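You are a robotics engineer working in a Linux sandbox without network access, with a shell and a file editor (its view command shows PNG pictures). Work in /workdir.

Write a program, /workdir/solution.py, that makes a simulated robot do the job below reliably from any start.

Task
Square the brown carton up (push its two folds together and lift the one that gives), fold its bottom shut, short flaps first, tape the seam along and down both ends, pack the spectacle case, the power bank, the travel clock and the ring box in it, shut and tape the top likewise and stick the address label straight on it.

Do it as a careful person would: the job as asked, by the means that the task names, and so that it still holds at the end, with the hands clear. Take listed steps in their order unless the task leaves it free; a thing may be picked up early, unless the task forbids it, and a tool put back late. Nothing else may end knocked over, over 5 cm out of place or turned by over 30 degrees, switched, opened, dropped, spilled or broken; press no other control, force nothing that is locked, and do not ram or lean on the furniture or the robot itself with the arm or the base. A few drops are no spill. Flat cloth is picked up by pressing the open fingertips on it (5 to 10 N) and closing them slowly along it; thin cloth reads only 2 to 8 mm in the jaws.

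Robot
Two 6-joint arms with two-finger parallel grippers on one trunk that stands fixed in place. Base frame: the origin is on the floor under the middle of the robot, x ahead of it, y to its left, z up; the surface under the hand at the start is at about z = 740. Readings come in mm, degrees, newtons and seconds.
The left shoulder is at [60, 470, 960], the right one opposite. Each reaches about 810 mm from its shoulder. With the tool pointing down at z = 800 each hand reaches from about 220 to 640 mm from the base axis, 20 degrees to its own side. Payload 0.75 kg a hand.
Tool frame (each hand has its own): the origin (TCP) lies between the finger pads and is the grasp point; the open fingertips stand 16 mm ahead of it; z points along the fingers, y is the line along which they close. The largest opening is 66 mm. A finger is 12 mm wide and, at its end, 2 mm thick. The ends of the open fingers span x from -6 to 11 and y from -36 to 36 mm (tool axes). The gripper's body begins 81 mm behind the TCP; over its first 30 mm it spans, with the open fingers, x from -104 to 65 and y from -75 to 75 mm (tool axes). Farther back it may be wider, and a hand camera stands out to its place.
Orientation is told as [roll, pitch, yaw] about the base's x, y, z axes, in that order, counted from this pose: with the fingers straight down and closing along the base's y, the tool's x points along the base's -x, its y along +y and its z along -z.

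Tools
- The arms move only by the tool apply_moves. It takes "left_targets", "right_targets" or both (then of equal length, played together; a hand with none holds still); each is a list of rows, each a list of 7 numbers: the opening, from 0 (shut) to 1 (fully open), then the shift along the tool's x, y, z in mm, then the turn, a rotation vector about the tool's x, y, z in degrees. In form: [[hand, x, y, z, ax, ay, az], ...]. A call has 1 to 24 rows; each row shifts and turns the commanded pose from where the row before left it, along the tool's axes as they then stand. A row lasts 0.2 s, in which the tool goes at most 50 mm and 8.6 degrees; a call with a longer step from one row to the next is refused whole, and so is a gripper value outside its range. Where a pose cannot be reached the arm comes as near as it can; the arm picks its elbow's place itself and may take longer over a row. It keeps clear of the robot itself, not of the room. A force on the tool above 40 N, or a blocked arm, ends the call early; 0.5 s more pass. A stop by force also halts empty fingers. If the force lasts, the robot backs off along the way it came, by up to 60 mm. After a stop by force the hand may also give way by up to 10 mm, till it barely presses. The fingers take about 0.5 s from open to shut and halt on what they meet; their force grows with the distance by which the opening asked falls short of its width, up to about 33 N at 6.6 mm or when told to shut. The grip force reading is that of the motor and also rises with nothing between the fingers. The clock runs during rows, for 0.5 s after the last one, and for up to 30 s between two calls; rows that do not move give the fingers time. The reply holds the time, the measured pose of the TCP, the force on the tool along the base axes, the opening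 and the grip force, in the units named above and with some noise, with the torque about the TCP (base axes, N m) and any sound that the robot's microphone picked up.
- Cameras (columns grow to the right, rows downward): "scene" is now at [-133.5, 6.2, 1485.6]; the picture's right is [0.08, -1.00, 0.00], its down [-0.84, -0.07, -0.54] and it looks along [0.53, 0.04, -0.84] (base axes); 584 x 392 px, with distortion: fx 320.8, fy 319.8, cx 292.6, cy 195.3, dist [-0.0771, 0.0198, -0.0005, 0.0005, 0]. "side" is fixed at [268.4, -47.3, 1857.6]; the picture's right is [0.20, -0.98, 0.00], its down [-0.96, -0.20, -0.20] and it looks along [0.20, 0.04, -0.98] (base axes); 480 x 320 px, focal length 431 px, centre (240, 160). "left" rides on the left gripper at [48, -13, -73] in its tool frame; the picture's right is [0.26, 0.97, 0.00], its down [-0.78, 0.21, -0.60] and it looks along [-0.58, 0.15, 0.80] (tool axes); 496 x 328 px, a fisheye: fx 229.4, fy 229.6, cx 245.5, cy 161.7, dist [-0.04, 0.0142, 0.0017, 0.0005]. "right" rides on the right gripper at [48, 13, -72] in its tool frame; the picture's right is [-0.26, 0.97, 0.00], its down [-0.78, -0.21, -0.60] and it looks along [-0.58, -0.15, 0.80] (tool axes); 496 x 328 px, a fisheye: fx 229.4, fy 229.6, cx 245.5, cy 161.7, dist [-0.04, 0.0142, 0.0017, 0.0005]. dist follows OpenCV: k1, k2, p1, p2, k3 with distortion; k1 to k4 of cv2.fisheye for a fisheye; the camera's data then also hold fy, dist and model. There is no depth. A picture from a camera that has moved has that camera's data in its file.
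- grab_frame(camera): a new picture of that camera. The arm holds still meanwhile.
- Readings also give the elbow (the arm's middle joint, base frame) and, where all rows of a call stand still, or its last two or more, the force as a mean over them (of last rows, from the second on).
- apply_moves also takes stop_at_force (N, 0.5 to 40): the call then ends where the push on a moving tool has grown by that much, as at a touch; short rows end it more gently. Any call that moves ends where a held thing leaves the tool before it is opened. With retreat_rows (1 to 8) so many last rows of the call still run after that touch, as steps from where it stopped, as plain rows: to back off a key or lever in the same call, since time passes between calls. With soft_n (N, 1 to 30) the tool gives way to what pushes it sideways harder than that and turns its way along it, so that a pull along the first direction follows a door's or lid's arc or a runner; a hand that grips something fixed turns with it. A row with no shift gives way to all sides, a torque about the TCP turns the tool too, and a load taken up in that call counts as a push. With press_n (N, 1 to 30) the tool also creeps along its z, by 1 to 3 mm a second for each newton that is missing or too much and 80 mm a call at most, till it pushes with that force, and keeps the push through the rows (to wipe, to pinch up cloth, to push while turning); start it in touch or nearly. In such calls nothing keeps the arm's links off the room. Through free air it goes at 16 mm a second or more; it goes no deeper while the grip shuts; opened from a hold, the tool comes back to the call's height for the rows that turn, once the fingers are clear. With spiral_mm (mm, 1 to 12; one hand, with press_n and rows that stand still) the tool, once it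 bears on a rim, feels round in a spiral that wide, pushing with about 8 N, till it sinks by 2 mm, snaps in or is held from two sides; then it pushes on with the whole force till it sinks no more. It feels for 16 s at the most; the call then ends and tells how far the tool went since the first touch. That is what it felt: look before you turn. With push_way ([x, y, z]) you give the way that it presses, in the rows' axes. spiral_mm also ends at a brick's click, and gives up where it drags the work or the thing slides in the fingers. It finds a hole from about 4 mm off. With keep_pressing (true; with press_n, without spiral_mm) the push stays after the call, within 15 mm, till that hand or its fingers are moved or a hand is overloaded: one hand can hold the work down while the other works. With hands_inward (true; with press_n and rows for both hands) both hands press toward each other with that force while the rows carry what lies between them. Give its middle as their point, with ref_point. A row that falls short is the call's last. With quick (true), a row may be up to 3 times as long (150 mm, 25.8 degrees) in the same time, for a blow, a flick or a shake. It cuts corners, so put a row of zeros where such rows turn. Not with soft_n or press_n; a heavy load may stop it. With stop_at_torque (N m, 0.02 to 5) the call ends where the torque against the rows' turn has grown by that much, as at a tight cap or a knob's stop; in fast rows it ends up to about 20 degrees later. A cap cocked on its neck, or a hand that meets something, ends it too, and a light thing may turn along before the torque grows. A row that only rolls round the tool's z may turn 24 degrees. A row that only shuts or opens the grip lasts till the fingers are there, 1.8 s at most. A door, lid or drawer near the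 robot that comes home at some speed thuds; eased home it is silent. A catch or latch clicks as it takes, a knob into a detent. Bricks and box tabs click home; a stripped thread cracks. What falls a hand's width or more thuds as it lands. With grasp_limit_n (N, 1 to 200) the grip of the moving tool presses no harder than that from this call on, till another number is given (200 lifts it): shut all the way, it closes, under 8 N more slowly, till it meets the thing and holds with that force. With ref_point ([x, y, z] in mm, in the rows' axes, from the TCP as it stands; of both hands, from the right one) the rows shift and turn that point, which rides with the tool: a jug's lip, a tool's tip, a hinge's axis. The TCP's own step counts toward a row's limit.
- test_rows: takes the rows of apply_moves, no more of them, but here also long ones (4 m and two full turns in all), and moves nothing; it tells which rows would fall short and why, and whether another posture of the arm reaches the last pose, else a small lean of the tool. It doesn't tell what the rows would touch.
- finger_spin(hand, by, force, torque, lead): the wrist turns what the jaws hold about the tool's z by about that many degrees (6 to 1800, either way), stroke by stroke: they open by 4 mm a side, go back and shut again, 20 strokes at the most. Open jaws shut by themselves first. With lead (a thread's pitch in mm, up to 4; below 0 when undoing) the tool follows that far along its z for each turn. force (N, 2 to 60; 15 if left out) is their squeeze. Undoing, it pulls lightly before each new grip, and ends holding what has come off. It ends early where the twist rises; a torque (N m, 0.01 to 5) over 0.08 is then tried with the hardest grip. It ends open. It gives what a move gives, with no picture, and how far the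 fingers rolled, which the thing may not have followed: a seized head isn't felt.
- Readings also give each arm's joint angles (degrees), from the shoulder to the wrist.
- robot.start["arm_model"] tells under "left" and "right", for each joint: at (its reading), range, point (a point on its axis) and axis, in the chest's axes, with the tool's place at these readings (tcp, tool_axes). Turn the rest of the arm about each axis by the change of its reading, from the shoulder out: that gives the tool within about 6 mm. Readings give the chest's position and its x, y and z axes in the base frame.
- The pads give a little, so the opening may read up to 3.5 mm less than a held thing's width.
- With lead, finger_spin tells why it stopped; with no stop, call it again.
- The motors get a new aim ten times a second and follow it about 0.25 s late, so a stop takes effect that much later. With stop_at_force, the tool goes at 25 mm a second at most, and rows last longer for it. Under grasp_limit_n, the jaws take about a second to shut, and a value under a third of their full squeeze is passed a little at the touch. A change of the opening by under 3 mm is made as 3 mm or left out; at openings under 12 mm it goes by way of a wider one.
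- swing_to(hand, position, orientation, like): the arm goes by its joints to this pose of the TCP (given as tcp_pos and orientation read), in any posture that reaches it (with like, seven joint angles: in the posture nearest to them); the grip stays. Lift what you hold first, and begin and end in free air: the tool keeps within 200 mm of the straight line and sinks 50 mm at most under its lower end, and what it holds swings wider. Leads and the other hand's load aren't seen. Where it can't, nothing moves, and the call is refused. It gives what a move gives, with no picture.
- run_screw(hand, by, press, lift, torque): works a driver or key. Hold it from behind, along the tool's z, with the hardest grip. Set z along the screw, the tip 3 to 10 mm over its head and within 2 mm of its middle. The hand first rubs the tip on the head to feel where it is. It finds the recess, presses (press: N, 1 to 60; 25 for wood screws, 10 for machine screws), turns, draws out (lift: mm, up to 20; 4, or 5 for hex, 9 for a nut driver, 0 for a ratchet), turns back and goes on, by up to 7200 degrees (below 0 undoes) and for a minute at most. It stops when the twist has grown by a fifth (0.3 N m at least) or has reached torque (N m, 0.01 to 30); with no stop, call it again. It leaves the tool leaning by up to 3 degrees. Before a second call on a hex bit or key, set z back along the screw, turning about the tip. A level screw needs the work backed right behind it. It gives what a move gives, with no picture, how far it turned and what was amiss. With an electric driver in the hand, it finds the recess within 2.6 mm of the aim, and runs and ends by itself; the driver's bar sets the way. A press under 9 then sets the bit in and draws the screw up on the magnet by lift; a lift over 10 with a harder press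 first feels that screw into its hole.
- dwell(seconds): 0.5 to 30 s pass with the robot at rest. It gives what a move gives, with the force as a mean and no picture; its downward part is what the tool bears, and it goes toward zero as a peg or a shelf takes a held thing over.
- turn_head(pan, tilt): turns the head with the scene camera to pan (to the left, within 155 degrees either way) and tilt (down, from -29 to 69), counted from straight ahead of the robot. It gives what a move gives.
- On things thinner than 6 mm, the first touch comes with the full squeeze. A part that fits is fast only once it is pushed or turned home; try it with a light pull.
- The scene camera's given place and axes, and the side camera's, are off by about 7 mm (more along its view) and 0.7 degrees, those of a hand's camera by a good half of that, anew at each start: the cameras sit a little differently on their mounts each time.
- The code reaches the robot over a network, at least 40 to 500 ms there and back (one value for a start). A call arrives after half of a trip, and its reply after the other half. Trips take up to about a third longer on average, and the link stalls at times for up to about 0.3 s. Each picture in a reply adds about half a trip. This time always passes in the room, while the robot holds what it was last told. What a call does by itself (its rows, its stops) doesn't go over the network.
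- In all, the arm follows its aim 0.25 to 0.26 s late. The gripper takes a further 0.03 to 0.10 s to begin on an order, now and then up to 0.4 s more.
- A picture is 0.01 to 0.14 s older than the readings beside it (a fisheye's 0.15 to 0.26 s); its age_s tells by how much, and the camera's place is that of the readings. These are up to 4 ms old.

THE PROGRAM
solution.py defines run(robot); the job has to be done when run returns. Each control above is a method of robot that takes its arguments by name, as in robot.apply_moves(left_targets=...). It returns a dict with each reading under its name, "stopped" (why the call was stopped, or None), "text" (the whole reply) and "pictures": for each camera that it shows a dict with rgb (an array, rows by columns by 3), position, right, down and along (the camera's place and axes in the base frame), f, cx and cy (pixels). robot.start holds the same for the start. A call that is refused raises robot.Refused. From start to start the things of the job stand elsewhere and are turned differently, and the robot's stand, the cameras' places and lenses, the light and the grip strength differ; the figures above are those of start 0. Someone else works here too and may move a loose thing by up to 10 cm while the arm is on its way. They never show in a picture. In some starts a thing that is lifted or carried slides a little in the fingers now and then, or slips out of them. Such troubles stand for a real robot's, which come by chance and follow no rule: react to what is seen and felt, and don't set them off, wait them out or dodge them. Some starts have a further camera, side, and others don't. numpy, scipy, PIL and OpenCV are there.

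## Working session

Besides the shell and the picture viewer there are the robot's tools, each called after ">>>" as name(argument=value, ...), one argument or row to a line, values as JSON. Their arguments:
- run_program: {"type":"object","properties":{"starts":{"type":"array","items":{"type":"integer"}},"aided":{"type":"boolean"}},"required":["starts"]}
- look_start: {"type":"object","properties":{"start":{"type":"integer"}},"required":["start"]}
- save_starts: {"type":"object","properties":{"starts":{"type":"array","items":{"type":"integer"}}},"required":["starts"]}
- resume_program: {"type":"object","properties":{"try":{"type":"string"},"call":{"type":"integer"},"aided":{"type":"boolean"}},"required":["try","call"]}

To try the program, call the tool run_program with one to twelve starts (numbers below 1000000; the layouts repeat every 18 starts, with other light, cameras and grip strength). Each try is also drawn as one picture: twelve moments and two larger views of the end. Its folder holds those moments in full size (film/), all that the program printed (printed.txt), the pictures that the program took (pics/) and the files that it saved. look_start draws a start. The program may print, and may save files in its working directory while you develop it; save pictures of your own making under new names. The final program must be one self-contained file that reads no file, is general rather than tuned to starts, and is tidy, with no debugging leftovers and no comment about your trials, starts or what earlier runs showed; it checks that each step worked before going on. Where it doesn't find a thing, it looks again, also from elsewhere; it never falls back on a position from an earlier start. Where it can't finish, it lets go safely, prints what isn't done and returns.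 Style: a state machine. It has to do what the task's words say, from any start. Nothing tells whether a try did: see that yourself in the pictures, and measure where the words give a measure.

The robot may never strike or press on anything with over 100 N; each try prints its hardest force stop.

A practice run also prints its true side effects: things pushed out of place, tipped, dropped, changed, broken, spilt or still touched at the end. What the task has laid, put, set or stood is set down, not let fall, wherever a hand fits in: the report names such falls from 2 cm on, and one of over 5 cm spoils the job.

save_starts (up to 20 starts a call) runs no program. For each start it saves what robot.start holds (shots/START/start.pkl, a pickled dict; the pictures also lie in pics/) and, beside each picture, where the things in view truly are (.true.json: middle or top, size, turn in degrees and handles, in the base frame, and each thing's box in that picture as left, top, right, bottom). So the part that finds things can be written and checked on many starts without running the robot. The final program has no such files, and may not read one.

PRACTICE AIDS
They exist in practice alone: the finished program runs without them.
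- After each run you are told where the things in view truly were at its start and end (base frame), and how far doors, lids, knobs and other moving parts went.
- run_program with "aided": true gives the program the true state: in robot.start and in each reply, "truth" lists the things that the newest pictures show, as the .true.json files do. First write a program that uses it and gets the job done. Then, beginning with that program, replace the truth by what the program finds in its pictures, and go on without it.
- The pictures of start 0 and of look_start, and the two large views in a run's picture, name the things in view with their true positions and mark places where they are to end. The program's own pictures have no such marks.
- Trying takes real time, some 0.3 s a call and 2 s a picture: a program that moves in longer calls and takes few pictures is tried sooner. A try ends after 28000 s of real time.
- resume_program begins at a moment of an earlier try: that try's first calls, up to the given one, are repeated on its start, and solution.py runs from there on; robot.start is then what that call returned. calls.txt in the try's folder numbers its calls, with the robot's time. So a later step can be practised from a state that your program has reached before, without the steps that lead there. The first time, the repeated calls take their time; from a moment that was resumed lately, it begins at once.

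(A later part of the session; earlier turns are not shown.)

```bash
cd /workdir; cat src/arm.py
```

```text
GIVE = vec(0.38, 0.172, 0.12, 0.6, 0.55, 2.0)
PLAY = vec(0.14, 0.39, 0.21, 0.09, 0.13, 0.17)
RUB = vec(0.08, 0.087, 0.037, 0.1, 0.1, 0.2)
OPENING = 66.0
TICK = 0.2
PARK = vec(5, -8, 92)
HAND_POINTS = np.array([(x, y * side, z) for side in (-1, 1) for x, y, z in (
    (0, 35, 16), (-28, 55, -50), (26, 55, -50), (-25, 75, -81), (25, 75, -81), (-25, 75, -105), (25, 75, -105),
    (65, 25, -73), (65, 25, -95), (-104, 25, -95), (-104, 25, -145), (-28, 28, -200), (28, 28, -200))], float)


class Failed(Exception):
    """A step did not work out."""


class Arm:
    """One arm in true coordinates: its commands allow for the joints' offsets, sag and friction."""

    def __init__(self, name, reply):
        self.name = name
        self.kin = self.nominal = Kinematics(name)
        self.offset, self.mount = np.zeros(6), np.eye(4)
        self.read(reply)
        self.grip = round(self.width / OPENING, 2)
        self.carry()
        self.anchor(self.sensed)

    def read(self, reply):
        n = self.name
        self.sensed = pose(reply[n + "_tcp_pos"], from_rpy(reply[n + "_orientation"]))
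        self.angles = np.delete(reply[n + "_joint angles"], 2)
        self.q = self.angles + self.offset
        self.T = self.kin.fk(self.q) @ inv(self.nominal.fk(self.angles)) @ self.sensed
        self.width = reply[n + "_width"]
        self.force = vec(*reply.get(n + "_mean force", reply[n + "_contact_force"]))

    def carry(self, weight=0.0, middle=(0, 0, 0), held=(), contact=(0, 0, 16)):
        """Notes what the hand holds: its weight and middle, its parts' corners and where it touches the work."""
        self.weight, self.middle, self.held, self.contact = weight, vec(*middle), list(held), vec(*contact)

    def anchor(self, command):
        self.command = command.copy()
        self.goal, self.q_goal = self.T.copy(), self.q.copy()
        self.push, self.load = np.zeros(3), np.zeros(3)
        self.trim, self.lead = np.zeros(6), np.zeros(6)
        self.bent = self.nominal.ik(command, self.angles)[0] + self.offset

    def adjust(self, errors):
        """Takes over the errors of the six joints, of the camera's mount and of the arm's base."""
        change = errors[:6] - self.offset
        self.offset, self.mount, self.kin = errors[:6], nudge(errors[6:12]), Kinematics(self.name, errors[12:17])
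        self.q, self.q_goal, self.bent = self.q + change, self.q_goal + change, self.bent + change
        self.T, self.goal = self.kin.fk(self.q), self.kin.fk(self.q_goal)

    def lag(self):
        return self.goal[:3, 3] - self.T[:3, 3]

    def row(self, goal, grip):
        if goal.ndim == 1:
            q, short, goal = goal, 0, self.kin.fk(goal)
        else:
            q, short = self.kin.ik(goal, self.q_goal)
        if (short > 1 or (q < LOW).any() or (q > HIGH).any()) and not self.__dict__.get('warned'): print('LIMIT', self.name, q, round(short))
        self.warned = short > 1 or (q < LOW).any() or (q > HIGH).any()
        change = self.push - self.load
        self.load = self.load + change * min(1.0, 5.0 / max(np.linalg.norm(change), 1e-9))
        torque = self.kin.effort(q, [(self.middle, self.weight * Z), (self.contact, self.load)])
        bent, band = q + GIVE * torque + self.trim, PLAY + RUB * np.abs(torque)
        self.lead = np.clip(self.lead + 6 * (bent - self.bent) / band, -1, 1)
        self.goal, self.q_goal, self.bent, self.grip = goal, q, bent, grip
        step = inv(self.command) @ self.nominal.fk(bent + self.lead * band - self.offset)
        shift, turn = step[:3, 3], rotvec(step[:3, :3])
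        scale = min(1.0, 49.5 / max(np.linalg.norm(shift), 1e-9), 8.5 / max(np.linalg.norm(turn), 1e-9))
        self.command = self.command @ pose(shift * scale, from_rotvec(turn * scale))
        return [float(v) for v in (grip, *(shift * scale), *(turn * scale))]

    def correct(self):
        self.trim += np.clip(0.7 * (self.q_goal - self.kin.ik(self.T, self.q)[0]), -1, 1)


class Body:
    """Both arms and the cameras."""

    def __init__(self, robot):
        self.robot = robot
        self.arms = {name: Arm(name, robot.start) for name in SIDE}
        self.left, self.right = self.arms["left"], self.arms["right"]
        self.head, self.card = np.eye(4), {}
        self.obstacles = {"deck": (pose((0, 0, 800)), vec(180, 700, 33))}

    def update(self, reply):
        for arm in self.arms.values():
            arm.read(reply)
        return reply

    def wait(self, seconds):
        self.update(self.robot.dwell(seconds=seconds))

    def look(self, camera):
        """A new picture, with the camera's corrected place and the arms blanked out."""
        if camera in self.arms:
            self.wait(0.5)
        picture = Picture(self.robot.grab_frame(camera=camera)["pictures"][camera])
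        picture.camera, picture.given = camera, picture.T
        if camera in self.arms:
            arm = self.arms[camera]
            picture.angles = arm.angles
            picture.given = inv(arm.nominal.fk(arm.angles)) @ picture.T
            picture.T = arm.kin.fk(arm.q) @ picture.given @ arm.mount
        else:
            picture.T = picture.T @ self.head
        for arm in self.arms.values():
            T, joints, _ = arm.kin.chain(arm.q)
            for side in (-1, 1):
                hide(picture, apply(T, finger_points(arm.width, side)), 7 if arm.name == camera else 3)
            for part in arm.held:
                hide(picture, apply(T, part))
            if arm.name != camera:
                hide(picture, apply(T, HAND_POINTS[HAND_POINTS[:, 2] < -60]))
                for a, b in (joints[1:3], joints[2:4]):
                    for p in np.linspace(a, b, 5):
                        hide(picture, p + 42 * CORNERS)
        return picture

    def play(self, steps, **options):
        """Runs lists of (pose, grip) for one arm or both; False where a stop ended them."""
        count = max(len(s) for s in steps.values())
        for first in range(0, count, 24):
            rows = {name + "_targets": [self.arms[name].row(*s[min(i, len(s) - 1)])
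                                        for i in range(first, min(count, first + 24))]
                    for name, s in steps.items()}
            reply = self.update(self.robot.apply_moves(**rows, **options))
            if reply["stopped"]:
                print("stopped:", reply["stopped"])
                for arm in self.arms.values():
                    arm.anchor(arm.sensed)
                if not options:
                    raise Failed("an arm was stopped")
                return False
        return True

    def move(self, speed=120.0, turn=30.0, rest=1, grip=None, settle=0, **paths):
        """Moves the named arms together through their poses."""
        options = {k: paths.pop(k) for k in list(paths) if k not in SIDE}
        paths = {n: [self.arms[n].goal] + (list(p) if isinstance(p, list) else [p]) for n, p in paths.items()}
        legs = max(len(p) for p in paths.values())
        paths = {n: p + p[-1:] * (legs - len(p)) for n, p in paths.items()}
        times = [0.0]
        for i in range(1, legs):
            times.append(times[-1] + max(1e-3, *(max(
                np.linalg.norm(p[i][:3, 3] - p[i - 1][:3, 3]) / speed,
                np.linalg.norm(rotvec(p[i - 1][:3, :3].T @ p[i][:3, :3])) / turn) for p in paths.values())))
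        count = int(math.ceil(times[-1] / TICK))
        where = np.interp(np.arange(1, count + 1) / count * times[-1], times, np.arange(legs))
        steps = {}
        for n, p in paths.items():
            g = self.arms[n].grip if grip is None else grip
            poses = [blend(p[min(int(w), legs - 2)], p[min(int(w), legs - 2) + 1], w - min(int(w), legs - 2))
                     for w in where]
            steps[n] = [(T, g) for T in poses + poses[-1:] * rest]
        done = self.play(steps, **options)
        if done and settle:
            self.settle(*paths, within=settle)
        return done

    def travel(self, rate=50.0, grip=None, settle=0, **paths):
        """Takes the named arms to where their paths begin, in postures that suit the whole paths."""
        routes = {}
        for n, path in paths.items():
            arm = self.arms[n]
            path = path if isinstance(path, list) else [path]
            end, room = (path[0], 90) if path[0].ndim == 1 else arm.kin.plan(path, arm.q_goal)
            if room < 4: print('ROOM', n, room, end)
            routes[n] = self.route(arm, end)
            arm.trim[:] = 0
        for leg in range(3):
            for n, route in routes.items():
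                if route[leg][4] * self.arms[n].q_goal[4] < 0:
                    self.swing(n, route[leg])
            self.joints({n: route[leg] for n, route in routes.items()}, rate, grip)
        if settle:
            self.settle(*paths, within=settle)

    def route(self, arm, end):
        """The shortest of some joint paths by two waypoints that keeps off the obstacles."""
        start, checked = arm.q_goal, {}
        tips = [(arm.kin.fk(q), self.clearance(arm, q)) for q in (start, end)]

        def waypoints(q):
            lifted = [arm.kin.lifted(q, up, back) for up in (50, 110, 200) for back in (0, 90)]
            return [q] + lifted + [np.r_[PARK, q[3:]]]

        def spare(a, b):
            key = a.tobytes() + b.tobytes()
            if key not in checked:
                stages = np.linspace(a, b, 2 + int(np.abs((a - b) * vec(3, 3, 2, 1, 1, 1)).max() / 8))
                checked[key] = min(self.clearance(arm, q) + 3 - min(
                    35, *(gap + 0.25 * distance(T, arm.kin.fk(q)) for T, gap in tips)) for q in stages)
            return checked[key]

        ways = [(a, b, end) for a in waypoints(start) for b in waypoints(end)]
        ways = ways if start[4] * end[4] > 0 else [(w[0], w[1], end) for w in ways if (w[0][:3] == w[1][:3]).all()]
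        ways.sort(key=lambda w: sum(np.abs((a - b) * vec(2, 2, 1.6, 1, 1, 1)).max() + 10 * (a != b).any()
                                    for a, b in zip((start,) + w, w)))
        for way in ways:
            if all(spare(a, b) >= 0 for a, b in ((start, way[0]), way[1:], way[:2])):
                return way
        way = max(ways, key=lambda w: min(spare(a, b) for a, b in zip((start,) + w, w)))
        print('TIGHT', arm.name, [round(spare(a, b)) for a, b in zip((start,) + way, way)])
        return way

    def clearance(self, arm, q):
        """The least distance from an arm with these joints to the things it has to keep off."""
        T, joints, _ = arm.kin.chain(q)
        forearm = np.linspace(joints[3], joints[2], 6) - 30 * Z
        points = np.vstack([apply(T, np.vstack([HAND_POINTS, *arm.held])), forearm])
        gaps = [np.linalg.norm(np.maximum(np.abs((points - F[:3, 3]) @ F[:3, :3]) - half, 0), axis=1).min()
                for F, half in self.obstacles.values()]
        return min(gaps + [points[:, 2].min() - 740])

    def joints(self, ends, rate=50.0, grip=None):
        sweep = max(np.abs((q - self.arms[n].q_goal) * vec(2, 2, 1.6, 1, 1, 1)).max() for n, q in ends.items())
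        turn = max(np.abs(q - self.arms[n].q_goal).sum() for n, q in ends.items())
        if sweep < 1:
            return
        shares = np.linspace(0, 1, int(math.ceil(max(sweep * 1.3, turn * 0.9) / rate / TICK)) + 2)[1:]
        steps = {}
        for n, q in ends.items():
            arm = self.arms[n]
            stages = [arm.q_goal + s * (q - arm.q_goal) for s in shares]
            steps[n] = [(s, arm.grip if grip is None else grip) for s in stages + stages[-1:] * 2]
        self.play(steps)
        for n, q in ends.items():
            if np.abs(self.arms[n].q - q).max() > 6:
                print('POSTURE', n, self.arms[n].q, q)
                self.swing(n, q)

    def swing(self, name, q):
        arm = self.arms[name]
        aimed = q + GIVE * arm.kin.effort(q, [(arm.middle, arm.weight * Z)]) - arm.offset
        T = arm.nominal.fk(aimed)
        reply = self.update(self.robot.swing_to(hand=name, position=T[:3, 3].tolist(),
                                                orientation=to_rpy(T[:3, :3]).tolist(),
                                                like=np.insert(aimed, 2, 0).tolist()))
        if reply["stopped"] or np.abs(arm.q - q).max() > 6:
            for each in self.arms.values():
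                each.anchor(each.sensed)
            raise Failed("the %s arm did not reach its posture" % name)
        arm.anchor(T)
        arm.goal, arm.q_goal = arm.kin.fk(q), q.copy()

    def settle(self, *names, within=1.5):
        for _ in range(4):
            off = [self.arms[n] for n in names if np.linalg.norm(self.arms[n].lag()) > within]
            if not off:
                return
            for arm in off:
                arm.correct()
            self.play({arm.name: [(arm.goal, arm.grip)] * 2 for arm in off})

    def jaws(self, name, grip, rows=3, **options):
        self.play({name: [(self.arms[name].goal, grip)] * rows}, **options)
        return self.arms[name].width
```

```bash
cd /workdir; cat src/see.py src/cal.py
```

```text
CORNERS = np.array([(x, y, z) for x in (-1, 1) for y in (-1, 1) for z in (-1, 1)], float)
EDGES = [(k, np.insert(vec(a, b), k, 0)) for k in range(3) for a in (-1, 1) for b in (-1, 1)]


def carton_plates(shear=90.0, bottom=(0, 0, 0, 0), top=(0, 0, 0, 0)):
    """The carton as boxes: x along the seam, z toward its top; flaps go front, left, back, right."""
    sn, cs = sincos(shear)
    slant = vec(-cs, sn, 0) * 85
    folds = [-120 * X - slant, 120 * X - slant, 120 * X + slant, -120 * X + slant]
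    plates = []
    for i in range(4):
        a, b = folds[i], folds[(i + 1) % 4]
        along, length, height = unit(b - a), np.linalg.norm(b - a) / 2, 47.0 if i % 2 else 50.5
        wall = pose((a + b) / 2 + 2 * np.cross(along, Z), np.column_stack([along, np.cross(Z, along), Z]))
        plates.append((wall, vec(length, 2, height)))
        for end, angle in ((-1, bottom[i]), (1, top[i])):
            hinge = wall @ pose(end * height * Z, rot(X, -end * angle))
            plates.append((hinge @ pose(end * 43 * Z), vec(length - FLAP_INSET[i % 2], 2, 42.5)))
    return plates


FLAP_INSET = (1.0, 4.0)


def placed(T, boxes):
    return [(T @ F, half) for F, half in boxes]


def depth(boxes, eye, rays):
    """How far each ray goes to the nearest of the boxes."""
    F = np.array([b[0] for b in boxes])
    half = np.array([b[1] for b in boxes])[:, None]
    origin = np.einsum("bi,bij->bj", eye - F[:, :3, 3], F[:, :3, :3])[:, None]
    d = rays @ F[:, :3, :3]
    d = 1 / np.where(np.abs(d) < 1e-9, 1e-9, d)
    near = (-origin * d - half * np.abs(d)).max(2)
    far = (-origin * d + half * np.abs(d)).min(2)
    return np.where((near <= far) & (far > 0), near, np.inf).min(0)


def outline(picture, boxes, spacing=7.0):
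    """Points of the boxes' outline: each one's box, place in that box, pixel and outward normal."""
    eye = picture.T[:3, 3]
    owner, local, world, ahead, middle = [], [], [], [], []
    for i, (F, half) in enumerate(boxes):
        view = apply(inv(F), eye)
        for k, corner in EDGES:
            if np.delete(corner * view > half, k).sum() != 1:
                continue
            count = int(2 * half[k] * picture.focal[0] / np.linalg.norm(view - corner * half) / spacing)
            p = corner * half + np.outer((np.arange(count) + 0.5) * 2 / max(count, 1) - 1, np.eye(3)[k] * half)
            owner += [i] * count
            local.append(p)
            world.append(apply(F, p))
            ahead.append(world[-1] + F[:3, k])
            middle.append(apply(F, p * np.eye(3)[k]))
    local, world, ahead, middle = map(np.vstack, (local, world, ahead, middle))
    if not len(local):
        return np.zeros(0, int), local, local[:, :2], local[:, :2]
    pixel = picture.project(world)
    normal = (picture.project(ahead) - pixel)[:, ::-1] * (1, -1)
    normal /= np.maximum(np.linalg.norm(normal, axis=1), 1e-9)[:, None]
    inward = picture.project(world + 0.05 * (middle - world)) - pixel
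    normal *= -np.sign((normal * inward).sum(1))[:, None]
    keep = picture.shows(pixel) & (world[:, 2] > 738)
    for out in (0.15, 2.5):
        keep &= np.isinf(depth(boxes, eye, picture.rays(pixel + out * normal)))
    return np.array(owner)[keep], local[keep], pixel[keep], normal[keep]


def sample(image, pixels):
    pixels = pixels.astype(np.float32)
    return cv2.remap(image, pixels[..., 0], pixels[..., 1], cv2.INTER_LINEAR, borderMode=cv2.BORDER_REPLICATE)


def find_edges(picture, likeness, pixel, normal, reach):
    """Along each normal, where the thing's colour ends, and how clearly."""
    steps = np.arange(-reach - 5, reach + 5.01, 0.5)
    line = pixel[:, None] + steps[:, None] * normal[:, None]
    beside = (normal[:, ::-1] * (1, -1))[:, None]
    like, colour = (sum(sample(image, line + s * beside) for s in (-2, -1, 0, 1, 2)) / 5
                    for image in (likeness, picture.rgb.astype(np.float32)))
    kernel = np.r_[np.linspace(0.5, 1, 8), 0, -np.linspace(1, 0.5, 8)]
    step = cv2.filter2D(like, -1, kernel[None] / kernel[:8].sum()) * (np.abs(steps) <= reach)
    step *= cv2.erode(sample(picture.clear, line), np.ones((1, 11))) > 0.5
    best = (step * (1 - 0.3 * (steps / (reach + 1)) ** 2)).argmax(1).clip(10, len(steps) - 11)
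    rows = np.arange(len(pixel))[:, None]
    near = colour[rows, best[:, None] + np.arange(-6, 7)]
    contrast = near[:, :2].mean(1) - near[:, -2:].mean(1)
    share = ((near - near[:, -2:].mean(1)[:, None]) @ contrast[..., None])[..., 0]
    share = np.clip(share / np.maximum((contrast ** 2).sum(1), 1)[:, None], -0.1, 1.1)
    return steps[best] + (share.sum(1) - 6.5) * 0.5, step[rows[:, 0], best]


def yellowness(picture):
    c = np.log(cv2.GaussianBlur(picture.rgb.astype(np.float32), (0, 0), 0.7) + 6)
    return c[..., 1] - c[..., 2]


def finger_points(width, side):
    y = width / 2
    return vec(*[(x, side * (y + out), z) for z, xs, outs in (
        (17, (-6, 9), (0, 3)), (-50, (-28, 28), (0, 30)), (-68, (-28, 28), (0, 34))) for x in xs for out in outs])


def hide(picture, points, margin=3):
    """Marks the hull of these points as showing nothing of use."""
    points = np.vstack([points, (points[:, None] + points[None]).reshape(-1, 3) / 2])
    points = points[apply(inv(picture.T), points)[:, 2] > 5]
    if len(points) > 2:
        hull = cv2.convexHull(np.round(picture.project(points)).clip(-3000, 3000).astype(np.int32))
        cv2.fillConvexPoly(picture.clear, hull, 0)
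        cv2.polylines(picture.clear, [hull], True, 0, 2 * margin + 1)


def nudge(x):
    return pose(x[:3], from_rotvec(x[3:6]))


class Fit:
    """Fits a model's outline to pictures; model(x) gives its boxes and the cameras' poses, or None for those."""

    def __init__(self, model, views, start, spread, reaches=(12, 6, 3, 3), extra=lambda x: []):
        self.model, self.views, self.extra = model, views, extra
        self.x, spread = vec(*start), vec(*spread)
        prior = self.x.copy()
        for reach in reaches:
            self.measure(reach)
            base = self.misses(self.x)
            J = np.column_stack([(self.misses(self.x + 0.02 * d) - base) / 0.02 for d in np.diag(spread)])
            step = np.zeros(len(spread))
            for scale in np.geomspace(reach / 2, max(0.5, reach / 8), 6):
                weight = 2 / (1 + ((base + J @ step) / scale) ** 2) / max(1.0, scale) ** 2
                H = J.T @ (J * weight[:, None]) + np.eye(len(spread))
                step = np.linalg.solve(H, (prior - self.x) / spread - J.T @ (weight * base))
            self.x += step * spread
        self.doubt = spread * np.sqrt(np.diag(np.linalg.inv(H)))
        self.errors = self.misses(self.x)
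        self.agreed = int((np.abs(self.errors) < 1.2).sum())
        self.share = self.agreed / max(self.expected, 1)

    def measure(self, reach):
        boxes, cameras = self.model(self.x)
        self.marks, self.expected = [], 0
        for i, (picture, likeness) in enumerate(self.views):
            picture.T = picture.T if cameras is None else cameras[i]
            owner, local, pixel, normal = outline(picture, boxes, 7.0 if picture.fisheye else 4.0)
            offset, step = find_edges(picture, likeness, pixel, normal, reach) if len(owner) else (owner, owner)
            keep = step > 0.35
            self.expected += (step != 0).sum()
            self.marks.append((owner[keep], local[keep], (pixel + offset[:, None] * normal)[keep], normal[keep]))

    def misses(self, x):
        boxes, cameras = self.model(x)
        frames = np.array([F for F, _ in boxes])
        misses = [self.extra(x)]
        for i, (owner, local, pixel, normal) in enumerate(self.marks):
            points = np.einsum("nij,nj->ni", frames[owner, :3, :3], local) + frames[owner, :3, 3]
            seen = self.views[i][0].project(points, None if cameras is None else cameras[i])
            misses.append(((seen - pixel) * normal).sum(1))
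        return np.concatenate(misses)
TABLE = 740.0
LOOKOUTS = [(93, 16, 114, -84, 60, -117), (84, 46, 67, -54, 105, -15), (78, 43, 54, -21, 88, 78),
            (31, 20, 108, 85, 26, 136), (29, 39, 73, 57, 80, 89), (18, 41, 67, 44, 104, -38)]
FINGER_CORNER = vec(8.5, 34, 16)
REST = vec(-10, -20, 80, 0, 90, 0)
PLAN = np.stack(np.meshgrid(np.arange(150, 900, 3.0), np.arange(-650, 650, 3.0), indexing="ij"), -1)


def from_above(picture, image, z):
    """An image of that picture laid out on the grid PLAN at this height."""
    pixels = picture.project(np.dstack([PLAN, np.full(PLAN.shape[:2], z)]))
    return sample(image, pixels), sample(picture.clear, pixels) > 0.99


def patches(mask):
    """The connected patches of a mask on PLAN, the largest first, each as its points."""
    count, labels = cv2.connectedComponents(cv2.morphologyEx(mask.astype(np.uint8), cv2.MORPH_OPEN, np.ones((3, 3))))
    return sorted((PLAN[labels == i] for i in range(1, count)), key=len, reverse=True)


def rectangle(points):
    """The middle, length, width and heading of the least rectangle round some points."""
    middle, (a, b), angle = cv2.minAreaRect(points.astype(np.float32))
    return vec(*middle), max(a, b), min(a, b), angle + 90 * (b > a)


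def lying(x, y, heading, shear):
    """The frame of the carton as it lies on its front wall; heading is the way its top points."""
    return pose((x, y, TABLE + 4 + 85 * sincos(shear)[0]), rot(Z, heading) @ np.column_stack([Y, Z, X]))


def card_view(body, picture):
    return picture, np.clip((yellowness(picture) - body.card[picture.camera] + 0.19) / 0.16, 0, 1)


def card_level(picture, frame):
    """The yellowness of the flat carton in this picture."""
    pixels = picture.project(apply(frame, [(x, 6, z) for x in range(-150, 151, 30) for z in range(-90, 91, 30)]))
    return sample(yellowness(picture), pixels[None])[0][picture.shows(pixels)]


def find_flat(body):
    """Where the flat carton lies, as x, y and heading, and the picture that shows it."""
    picture = body.look("scene")
    yellow, shown = from_above(picture, yellowness(picture), TABLE + 8)
    wood = np.median(yellow[shown & (np.abs(PLAN - (500, 0)) < (220, 500)).all(2)])
    for points in patches(shown & (yellow > wood + 0.1) & (yellow < wood + 0.4))[:3]:
        middle, length, width, angle = rectangle(points)
        if abs(length - 410) < 50 and abs(width - 272) < 50:
            start = vec(*middle, wrap(angle - 90, 180))
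            body.card["scene"] = np.median(card_level(picture, lying(*start, 2)))
            fit = Fit(lambda x: (placed(lying(*x, 2), carton_plates(2)), None), [card_view(body, picture)],
                      start, (20, 20, 5))
            if fit.share > 0.6:
                return fit.x, picture
    raise Failed("the flat carton is not in sight")


def fingertip(pictures, side):
    """The pixel of a fingertip's corner, which stays dark in all pictures of its hand's camera."""
    first, corner = pictures[0], FINGER_CORNER * (1, side, 1)
    expected, beyond = first.project([corner, corner + (2, 0, 4)], first.given)
    grid = expected + np.stack(np.meshgrid(*[np.arange(-25, 25, 0.25)] * 2), -1)
    patch = sample(np.max([p.rgb[..., 0] for p in pictures], axis=0).astype(np.float32), grid)
    dark = grid[patch <= np.percentile(patch, (3, 60)) @ (0.7, 0.3) + 0.5]
    ahead = dark @ unit(beyond - expected)
    return dark[ahead > ahead.max() - 0.5].mean(0)


def calibrate(body):
    """Finds the arms' and the cameras' errors from views of the flat carton and of the fingertips."""
    start, scene = find_flat(body)
    pictures = {name: [] for name in SIDE}
    for name, own in pictures.items():
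        for q in LOOKOUTS:
            body.travel(**{name: vec(*q)})
            own.append(body.look(name))
        body.travel(**{name: REST})
        body.card[name] = np.percentile(np.concatenate([card_level(p, lying(*start, 2)) for p in own]), 55)
    if np.abs(find_flat(body)[0] - start).max() > 2:
        raise Failed("the carton was moved meanwhile")
    plates, first = carton_plates(2), {"left": 9, "right": 26}
    tips = {name: [fingertip(own, side) for side in (-1, 1)] for name, own in pictures.items()}

    def model(x):
        cameras = [scene.given @ nudge(x[3:9])]
        for name, own in pictures.items():
            errors = x[first[name]:]
            kin = Kinematics(name, errors[12:17])
            cameras += [kin.fk(p.angles + errors[:6]) @ p.given @ nudge(errors[6:12]) for p in own]
        return placed(shifted(lying(*x[:3], 2), 0.7 * Z), plates), cameras

    def tip_misses(x):
        return np.tile([own[0].project(FINGER_CORNER * [(1, -1, 1), (1, 1, 1)],
                                       own[0].given @ nudge(x[first[name] + 6:])) - tips[name]
                        for name, own in pictures.items()], 15).ravel()

    arm_spread = [0.7, 0.4, 0.4, 2, 2, 2.5, 4, 4, 5, 0.3, 0.3, 0.3, 1, 1, 1, 0.15, 0.15]
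    fit = Fit(model, [card_view(body, p) for p in [scene] + pictures["left"] + pictures["right"]],
              np.r_[start, np.zeros(40)], [20, 20, 3, 7, 7, 10, 0.7, 0.7, 0.7] + 2 * arm_spread,
              (32, 32, 20, 12, 6, 3, 3), tip_misses)
    print('cal', round(fit.share, 2), np.median(np.abs(fit.errors)).round(2), fit.x[:3], fit.x[3:9], '\n', fit.x[9:26], '\n', fit.x[26:], '\n', tip_misses(fit.x).reshape(4, 30)[:, :2].ravel())
    if fit.share < 0.6:
        raise Failed("the views of the carton do not agree")
    body.head = nudge(fit.x[3:9])
    for name, arm in body.arms.items():
        arm.adjust(fit.x[first[name]:])
    return fit.x[:3]
```

```bash
cd /workdir; cat src/dbg.py src/steps.py src/e26.py; cat mock.py
```

```text
import pickle, glob, os, json
np.set_printoptions(precision=1, suppress=True, linewidth=200)
class Spy:
    def __init__(s, robot):
        s.r = robot; s.start = robot.start; s.Refused = robot.Refused; s.n = 0; s.t = robot.start['t']
        s.truth = robot.start.get('truth'); s.log = []; s.pics = []
    def __getattr__(s, k):
        f = getattr(s.r, k)
        def g(**a):
            r = f(**a); s.n += 1; s.t = r.get('t', s.t); s.truth = r.get('truth', s.truth); s.last = r
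            for line in r['text'].split('\n'):
                if any(w in line.split(':')[0] for w in ('sound', 'hear', 'micro', 'note')): print('   !!', s.n, line)
            if k == 'grab_frame': s.pics.append((s.n, a['camera'], r['pictures'][a['camera']], s.truth))
            return r
        return g
def T_(spy, name):
    for t in spy.truth or []:
        if t['name'] == name or t['name'] == 'brown carton ' + name: return t
def tell(b, label='', pics=()):
    spy = b.robot
    for c in pics: b.look(c)
    s = ''
    for t in spy.truth or []:
        n = t['name'].replace('brown carton', '').strip()
        if 'now' in t: s += ' %s=%g' % (''.join(w[0] for w in n.split()) if not n.startswith('back') else 'k' + ''.join(w[0] for w in n.split()[1:]), t['now'])
    c = T_(spy, 'inside'); d = T_(spy, 'brown carton')
    print('#%d t%.0f %s' % (spy.n, spy.t, label), *['| %s %s lag%s F%s w%.0f' % (a.name[0], a.T[:3, 3].round(), a.lag().round(), a.force.round(), a.width) for a in b.arms.values()])
    if pics: print('     ', s, 'in', c and (c['top'], c['yaw']), 'fw', d and (d['centre'], d['yaw'], d['tilt']))
def save(b, name, **extra):
    spy = b.robot
    b.update(spy.dwell(seconds=0.5))
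    pickle.dump(dict(t=spy.t, n=spy.n, arms={n:{k:v for k,v in a.__dict__.items() if k not in('kin','nominal')}|{'kin_':a.kin.__dict__} for n,a in b.arms.items()}, body={k:v for k,v in b.__dict__.items() if k not in('robot','arms','left','right')}, extra=extra, name=name, tcp=spy.last['right_tcp_pos']), open('ck_%s_%d.pkl' % (name, spy.n), 'wb'))
    print('== checkpoint', name, 'call', spy.n)
def begin(robot):
    spy = Spy(robot); b = Body(spy)
    if spy.t > 0:
        best = None
        for f in sorted(glob.glob('/workdir/runs/*/ck_*.pkl'), reverse=True):
            try: c = pickle.load(open(f, 'rb'))
            except Exception: continue
            d = abs(c['t'] - spy.t) + np.linalg.norm(np.subtract(c['tcp'], robot.start['right_tcp_pos']))
            if d < 14 and (best is None or d < best[0] - .3): best = (d, f, c)
        assert best, 'NO CHECKPOINT at %g' % spy.t
        d, f, c = best
        [a.__dict__.update(c['arms'][n]) for n,a in b.arms.items()]; [(setattr(a,'kin',Kinematics(n)),a.kin.__dict__.update(a.kin_)) for n,a in b.arms.items()]; b.__dict__.update(c['body']); spy.n = c['n']; b.update(robot.start)
        print('resumed', f, round(d, 1)); return b, c['name'], c['extra']
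    return b, None, {}
def tip(p, z, y, ahead=16):
    R = aim(z, y); return pose(np.asarray(p, float) - ahead * R[:, 2], R)
def dirn(az, el):
    az, el = math.radians(az), math.radians(el); return vec(math.cos(az) * math.cos(el), math.sin(az) * math.cos(el), -math.sin(el))

def campose(h,p,at,right):
    s=SIDE[h]
    C=np.column_stack([[.26*s,.97,0],[-.78,.21*s,-.6],[-.58,.15*s,.8]]);C=aim(C[:,2],C[:,1])
    z=unit(np.array(at,float)-p);x=unit(np.array(right,float)-z*np.dot(right,z));R=np.column_stack([x,np.cross(z,x),z])@C.T
    return pose(np.array(p)-R@vec(48,-13*s,-72),R)
def at(p,z,y,local):
    R=aim(z,y); return pose(np.asarray(p,float)-R@vec(*local),R)
def walls(b):
    d={t['name'][13:]:t for t in b.robot.truth if t['name'].startswith('brown')};c=T_(b.robot,'brown carton')
    print('      ',' '.join('%s=%g'%(k,t['now']) for k,t in d.items() if 'wall' in k),c and (c['centre'],c['yaw'],c['tilt']))

def gunpose(p,a,h): a=unit(a);h=unit(h);return pose(p,np.column_stack([a,np.cross(h,a),h]))
def gun_at(p,m,lean):
    l=math.radians(lean);T=gunpose((0,0,0),-Z*math.cos(l)-m*math.sin(l),-np.cross(m,Z))
    T[:3,3]=p-T[:3,:3]@vec(242,-31,0);return T
def gun(b,s=''):
    g=T_(b.robot,'red tape gun');R=b.right
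    print('#%d'%b.robot.n,s,g and (g['centre'],g['yaw'],g['tilt'],g['handles']),'lag',R.lag().round(),'F',R.force.round(),'w',R.width,[t for t in b.robot.truth if 'tape' in t['name'] and 'gun' not in t['name']] or '')

def parts(b,s=''):
    d={t['name'][13:]:t for t in b.robot.truth if t['name'].startswith('brown')};c=T_(b.robot,'brown carton')
    ab=lambda k:''.join(w[0] if w!='back' else 'k' for w in k.split())
    print('#%d'%b.robot.n,s,' '.join('%s=%g'%(ab(k),t['now']) for k,t in sorted(d.items()) if 'now' in t and abs(t['now'])>2),'|',*['%s%s'%(ab(k),np.array(t['centre']).astype(int)) for k,t in sorted(d.items()) if k in('left wall','right wall')],c and (c['centre'],c['yaw'],c['tilt']),*['| %s lag%s F%s'%(a.name[0],a.lag().round(),a.force.round()) for a in b.arms.values()])
def where(b):
    l,r=T_(b.robot,'left wall'),T_(b.robot,'right wall')
    if not(l and r):
        c=T_(b.robot,'inside');return vec(*c['top'][:2],876),wrap(c['yaw']-45,180)+45 if 0 else (c['yaw']%180)
    v=np.subtract(l['centre'],r['centre'])
    return np.add(l['centre'],r['centre'])/2,math.degrees(math.atan2(v[1],v[0]))
def fl(b,s,end='bottom'):
    b.look('scene');c,az=where(b);print('#%d t%.0f'%(b.robot.n,b.robot.t),s,[(T_(b.robot,n+' %s flap'%end) or {}).get('now') for n in('left','right','front','back')],c[:2],round(az),*['%s F%s'%(a.lag().round(),a.force.round()) for a in b.arms.values()])

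def true_flat(truth):
    t={t['name'][13:]:t for t in truth if t['name'].startswith('brown')}
    yaw=t['inside']['yaw'];return np.r_[vec(*t['inside']['top'][:2])+rot(Z,yaw+90)[:2,:2]@vec(45,-85),yaw+90]
GRIP=pose((45,0,0),aim((1,0,-1),(0,-1,0)))
def frame(b,H=926.5):
    b.look('scene');c,az=where(b);B=pose((c[0],c[1],H),rot(Z,az%180))
    b.obstacles['carton']=(shifted(B,-50*Z),vec(124,89,136));return B
def pinch(K,s,z,w=0,back=0,end=-1,f=1):
    R=aim(z,f*Y);return K@pose(vec(end*95,s*122,w)-(16+back)*R[:,2],R)
def carry(b,frames,zs,w=0,end=-1,f=1):
    L,R=b.left,b.right;arms=((L,1,zs[0]),(R,-1,zs[1]))
    P={a.name:[pinch(frames[0],s,z,w,75,end,f)]+[pinch(K,s,z,w,0,end,f) for K in frames]+[pinch(frames[-1],s,z,w,50,end,f)] for a,s,z in arms}
    b.obstacles['carton']=(frames[0],vec(136,124,89));b.travel(grip=1,settle=2,**P)
    b.move(**{n:p[1] for n,p in P.items()},speed=60,settle=2)
    b.move(**{n:p[1] for n,p in P.items()},grip=0,rest=5)
    assert min(L.width,R.width)>.5
    b.move(**{n:p[2:-1] for n,p in P.items()},speed=60,turn=20,rest=2)
    b.move(**{n:p[-2] for n,p in P.items()},grip=.6,rest=4)
    b.move(**{n:p[-1] for n,p in P.items()},speed=60)
def shortfold(B,s,a,r=50):
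    sn,cs=sincos(a)
    z=unit(vec(-s*math.tan(math.radians(np.interp(a,(120,165),(14,-3)))),-math.tan(math.radians(30)),-1))
    p=vec(s*(122-r*sn+4*cs),-45,-3+r*cs+4*sn)
    Rm=aim(z,X)
    if Rm[1,0]<0: Rm=aim(z,-X)
    return B@pose(p-16*z,Rm)
def fold_short(b,B,deep,end='bottom'):
    L,R=b.left,b.right
    arc=lambda a0,a1:{a.name:[shortfold(B,s,x) for x in np.linspace(a0,a1,8)] for a,s in((L,1),(R,-1))}
    out={a.name:[shifted(shortfold(B,s,-10),B[:3,0]*s*15+15*Z),shifted(shortfold(B,s,-10),B[:3,0]*s*15)] for a,s in((L,1),(R,-1))}
    b.travel(grip=0,settle=2,**{n:out[n]+arc(0,deep)[n] for n in out})
    b.move(**out,settle=2)
    a0=-10
    for a1,F in((2,0),(50,3),(100,6),(deep,8)):
        sn,cs=sincos((a0+a1)/2)
        for a,s in((L,1),(R,-1)): a.push=B[:3,:3]@vec(-s*cs,0,-sn)*F
        b.move(**arc(a0,a1),speed=60,rest=1);a0=a1
    fl(b,'short at',end);sn,cs=sincos(deep)
    for a,s in((L,1),(R,-1)): a.push=B[:3,:3]@vec(-s*cs,0,-sn)*12
    b.move(**{a.name:a.goal for a in(L,R)},rest=4);fl(b,'short push',end)
    b.robot.dwell(seconds=15)
    L.push=R.push=np.zeros(3)
    b.move(**arc(deep,40),speed=60,rest=2)
    b.move(**{n:p[0] for n,p in out.items()});fl(b,'short done',end)
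def longfold(B,s,a,x=20,r=65):
    sn,cs=sincos(a)
    z=unit(vec(-.7,.7,-1) if s<0 else vec(0,-.84,-1))
    p=vec(x,s*(87-r*sn+4*cs),r*cs+4*sn)
    return B@pose(p-16*z,aim(z,np.cross(Z,z)))
def fold_long(b,B,end='bottom'):
    L,R=b.left,b.right;arms=((L,-1),(R,1))
    arc=lambda a0,a1:{a.name:[longfold(B,s,x) for x in np.linspace(a0,a1,8)] for a,s in arms}
    out={a.name:[shifted(longfold(B,s,-10),B[:3,1]*s*20+30*Z),shifted(longfold(B,s,-10),B[:3,1]*s*20)] for a,s in arms}
    b.travel(grip=0,**{n:out[n]+arc(0,90)[n] for n in out})
    b.move(**out,grip=0,settle=2)
    a0=-10
    for a1,F in((2,0),(25,5),(50,7),(70,8),(90,12)):
        sn,cs=sincos((a0+a1)/2 if a1<90 else 90)
        for a,s in arms: a.push=B[:3,:3]@vec(0,-s*cs,-sn)*F
        b.move(**arc(a0,a1),speed=40,rest=2);fl(b,'long %d'%a1,end);a0=a1
    b.robot.dwell(seconds=10)
    for a,s in arms: a.push=np.zeros(3)
    b.move(**{a.name:arc(90,35)[a.name]+[shifted(longfold(B,s,35),30*Z+B[:3,1]*s*50)] for a,s in arms},speed=50);fl(b,'long done',end)
def hold(B,x,h,t=20):
    sn,cs=sincos(t);z=vec(-sn,0,-cs)
    return B@pose(vec(x,0,h)-16*z,aim(z,-Y))
def hold_and_gun(b,B,G,end='bottom'):
    L,R=b.left,b.right
    b.travel(right=[shifted(G@GRIP,100*Z),G@GRIP],left=[hold(B,75,85),hold(B,75,0)],grip=1,settle=2)
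    b.move(left=hold(B,75,-12),speed=40,rest=2);fl(b,'hold',end)
    b.move(right=G@GRIP,speed=50,settle=2)
    b.jaws('right',0,5);R.push=vec(0,0,4)
    b.move(right=shifted(G@GRIP,40*Z),speed=30,rest=3)
    b.move(right=shifted(G@GRIP,200*Z),speed=50,rest=3)
CARGO=apply(inv(GRIP),[(255,-31,0),(242,-44,30),(242,-44,-30),(127,82,25),(127,82,-25),(127,-28,25),(127,-28,-25),(-64,0,0)])
def run(robot):
    b,ck,ex=begin(robot);L,R=b.left,b.right
    np.set_printoptions(precision=2)
    b.obstacles['table']=(pose((500,0,770)),vec(500,700,60))
    b.robot.turn_head(pan=0,tilt=50)
    b.joints({n:REST for n in SIDE})
    for n in SIDE: b.swing(n,REST)
    x=calibrate(b);print('err',x-true_flat(robot.start['truth']))
    save(b,'cal',flat=x)
    F=lying(*x,2)
    for A in(L,R):
        s=SIDE[A.name];out=[]
        for loc,az,el in(((-85,8,0),0,90),((-85,8,-30),-60*s,55),((-85,8,30),40*s,65),((-150,8,0),-90*s,40)):
            p=apply(F,loc);p[2]=753.9;z=dirn(az,el)
            T=lambda h:tip(p+h*Z,z,np.cross(Z,dirn(az,0)))
            if A.kin.plan([T(40),T(0)])[1]<8: continue
            b.travel(grip=0,**{A.name:[T(40),T(0)]});b.move(**{A.name:T(14)},speed=40);free=A.lag()
            b.move(**{A.name:T(-5)},speed=20,rest=2)
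            low=min(apply(A.T,(x_,0,16))[2] for x_ in(-6,8.5))
            out.append((free.round(1).tolist(),float((low-753.9).round(1))));b.move(**{A.name:T(60)})
        print(A.name,out);b.travel(**{A.name:REST})
"""Kinematic stand-in for the robot: python3 mock.py [start]  (runs solution.py, flat-shaded pictures of robot.world)"""
import sys,pickle,numpy as np
G={};exec(compile(open('/workdir/solution.py').read(),'solution.py','exec'),G);globals().update({k:v for k,v in G.items() if not k.startswith('__')})
class Mock:
    class Refused(Exception): pass
    mock=True
    def __init__(s,n):
        s.start=pickle.load(open(f'/workdir/shots/{n}/start.pkl','rb'));s.t=0;s.calls=0
        import json;s.start['truth']=json.load(open(f'/workdir/shots/{n}/pics/000_scene.true.json'))
        if isinstance(s.start['truth'],dict): s.start['truth']=[v for v in s.start['truth'].values() if isinstance(v,list)][0]
        s.K={n:Kinematics(n) for n in SIDE};s.q={n:np.delete(s.start[n+'_joint angles'],2) for n in SIDE};s.cmd={n:s.K[n].fk(s.q[n]) for n in SIDE};s.qc=dict(s.q);s.w={n:66. for n in SIDE}
        s.M={n:inv(s.cmd[n])@Picture(s.start['pictures'][n]).T for n in SIDE};s.scene=Picture(s.start['pictures']['scene']).T
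        s.world=placed(lying(*true_flat(s.start['truth']),2),carton_plates(2));s.least={}
    def reply(s):
        r=dict(t=s.t,stopped=None,text='',pictures={});s.calls+=1
        for n in SIDE:
            T=s.K[n].fk(s.q[n]);r.update({n+'_tcp_pos':T[:3,3],n+'_orientation':to_rpy(T[:3,:3]),n+'_joint angles':np.insert(s.q[n],2,0),n+'_width':s.w[n],n+'_contact_force':[0,0,0],n+'_grip_force':0})
        return r
    def goto(s,n,near):
        q=s.K[n].ik(s.cmd[n],near)[0];tau=s.K[n].effort(q,[]);band=PLAY+RUB*abs(tau);rest=q-GIVE*tau;s.qc[n]=q;s.q[n]=np.clip(s.q[n],rest-band,rest+band)
    def apply_moves(s,**a):
        for n in SIDE:
            rows=a.get(n+'_targets',[]);assert len(rows)<=24
            for r in rows:
                assert 0<=r[0]<=1 and np.linalg.norm(r[1:4])<=50 and np.linalg.norm(r[4:])<=8.6
                s.cmd[n]=s.cmd[n]@pose(r[1:4],from_rotvec(r[4:]));s.goto(n,s.qc[n]);s.w[n]=max(66*r[0],getattr(s,'held',2.5))
        s.t+=.2*max(len(a.get(n+'_targets',[])) for n in SIDE)+.5;return s.reply()
    def swing_to(s,hand,position,orientation,like):
        s.cmd[hand]=pose(position,from_rpy(orientation));s.goto(hand,np.delete(like,2));s.t+=3;return s.reply()
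    def dwell(s,seconds): assert .5<=seconds<=30;s.t+=seconds;return s.reply()
    def turn_head(s,pan,tilt):
        s.scene=pose((-125,0,1490),rot(Z,pan)@rot(Y,tilt)@np.column_stack([-Y,-Z,X]));return s.reply()
    def grab_frame(s,camera):
        d=dict(s.start['pictures'][camera]);T=s.scene if camera=='scene' else s.K[camera].fk(s.q[camera])@s.M[camera]
        d.update(position=T[:3,3],right=T[:3,0],down=T[:3,1],along=T[:3,2]);P=Picture(d)
        v,u=np.indices(P.clear.shape);hit=np.isfinite(depth(s.world,T[:3,3],P.rays(np.c_[u.ravel(),v.ravel()]))).reshape(u.shape)
        im=np.where(hit[...,None],(160,130,85),(85,66,56)).astype('uint8')
        if camera in SIDE:
            for sd in(-1,1): hide(P,apply(s.K[camera].fk(s.q[camera]),finger_points(s.w[camera]-3,sd)-Z),0)
            im[P.clear==0]=25
        d['rgb']=cv2.GaussianBlur(im,(0,0),.8);s.calls+=1
        return dict(pictures={camera:d},text='')
if __name__=='__main__':
    import os;os.makedirs('/tmp/mk',exist_ok=True);os.chdir('/tmp/mk')
    m=Mock(int(sys.argv[1]) if sys.argv[1:] else 10);G['run'](m);print('mock done t=%.0f calls=%d'%(m.t,m.calls))
```

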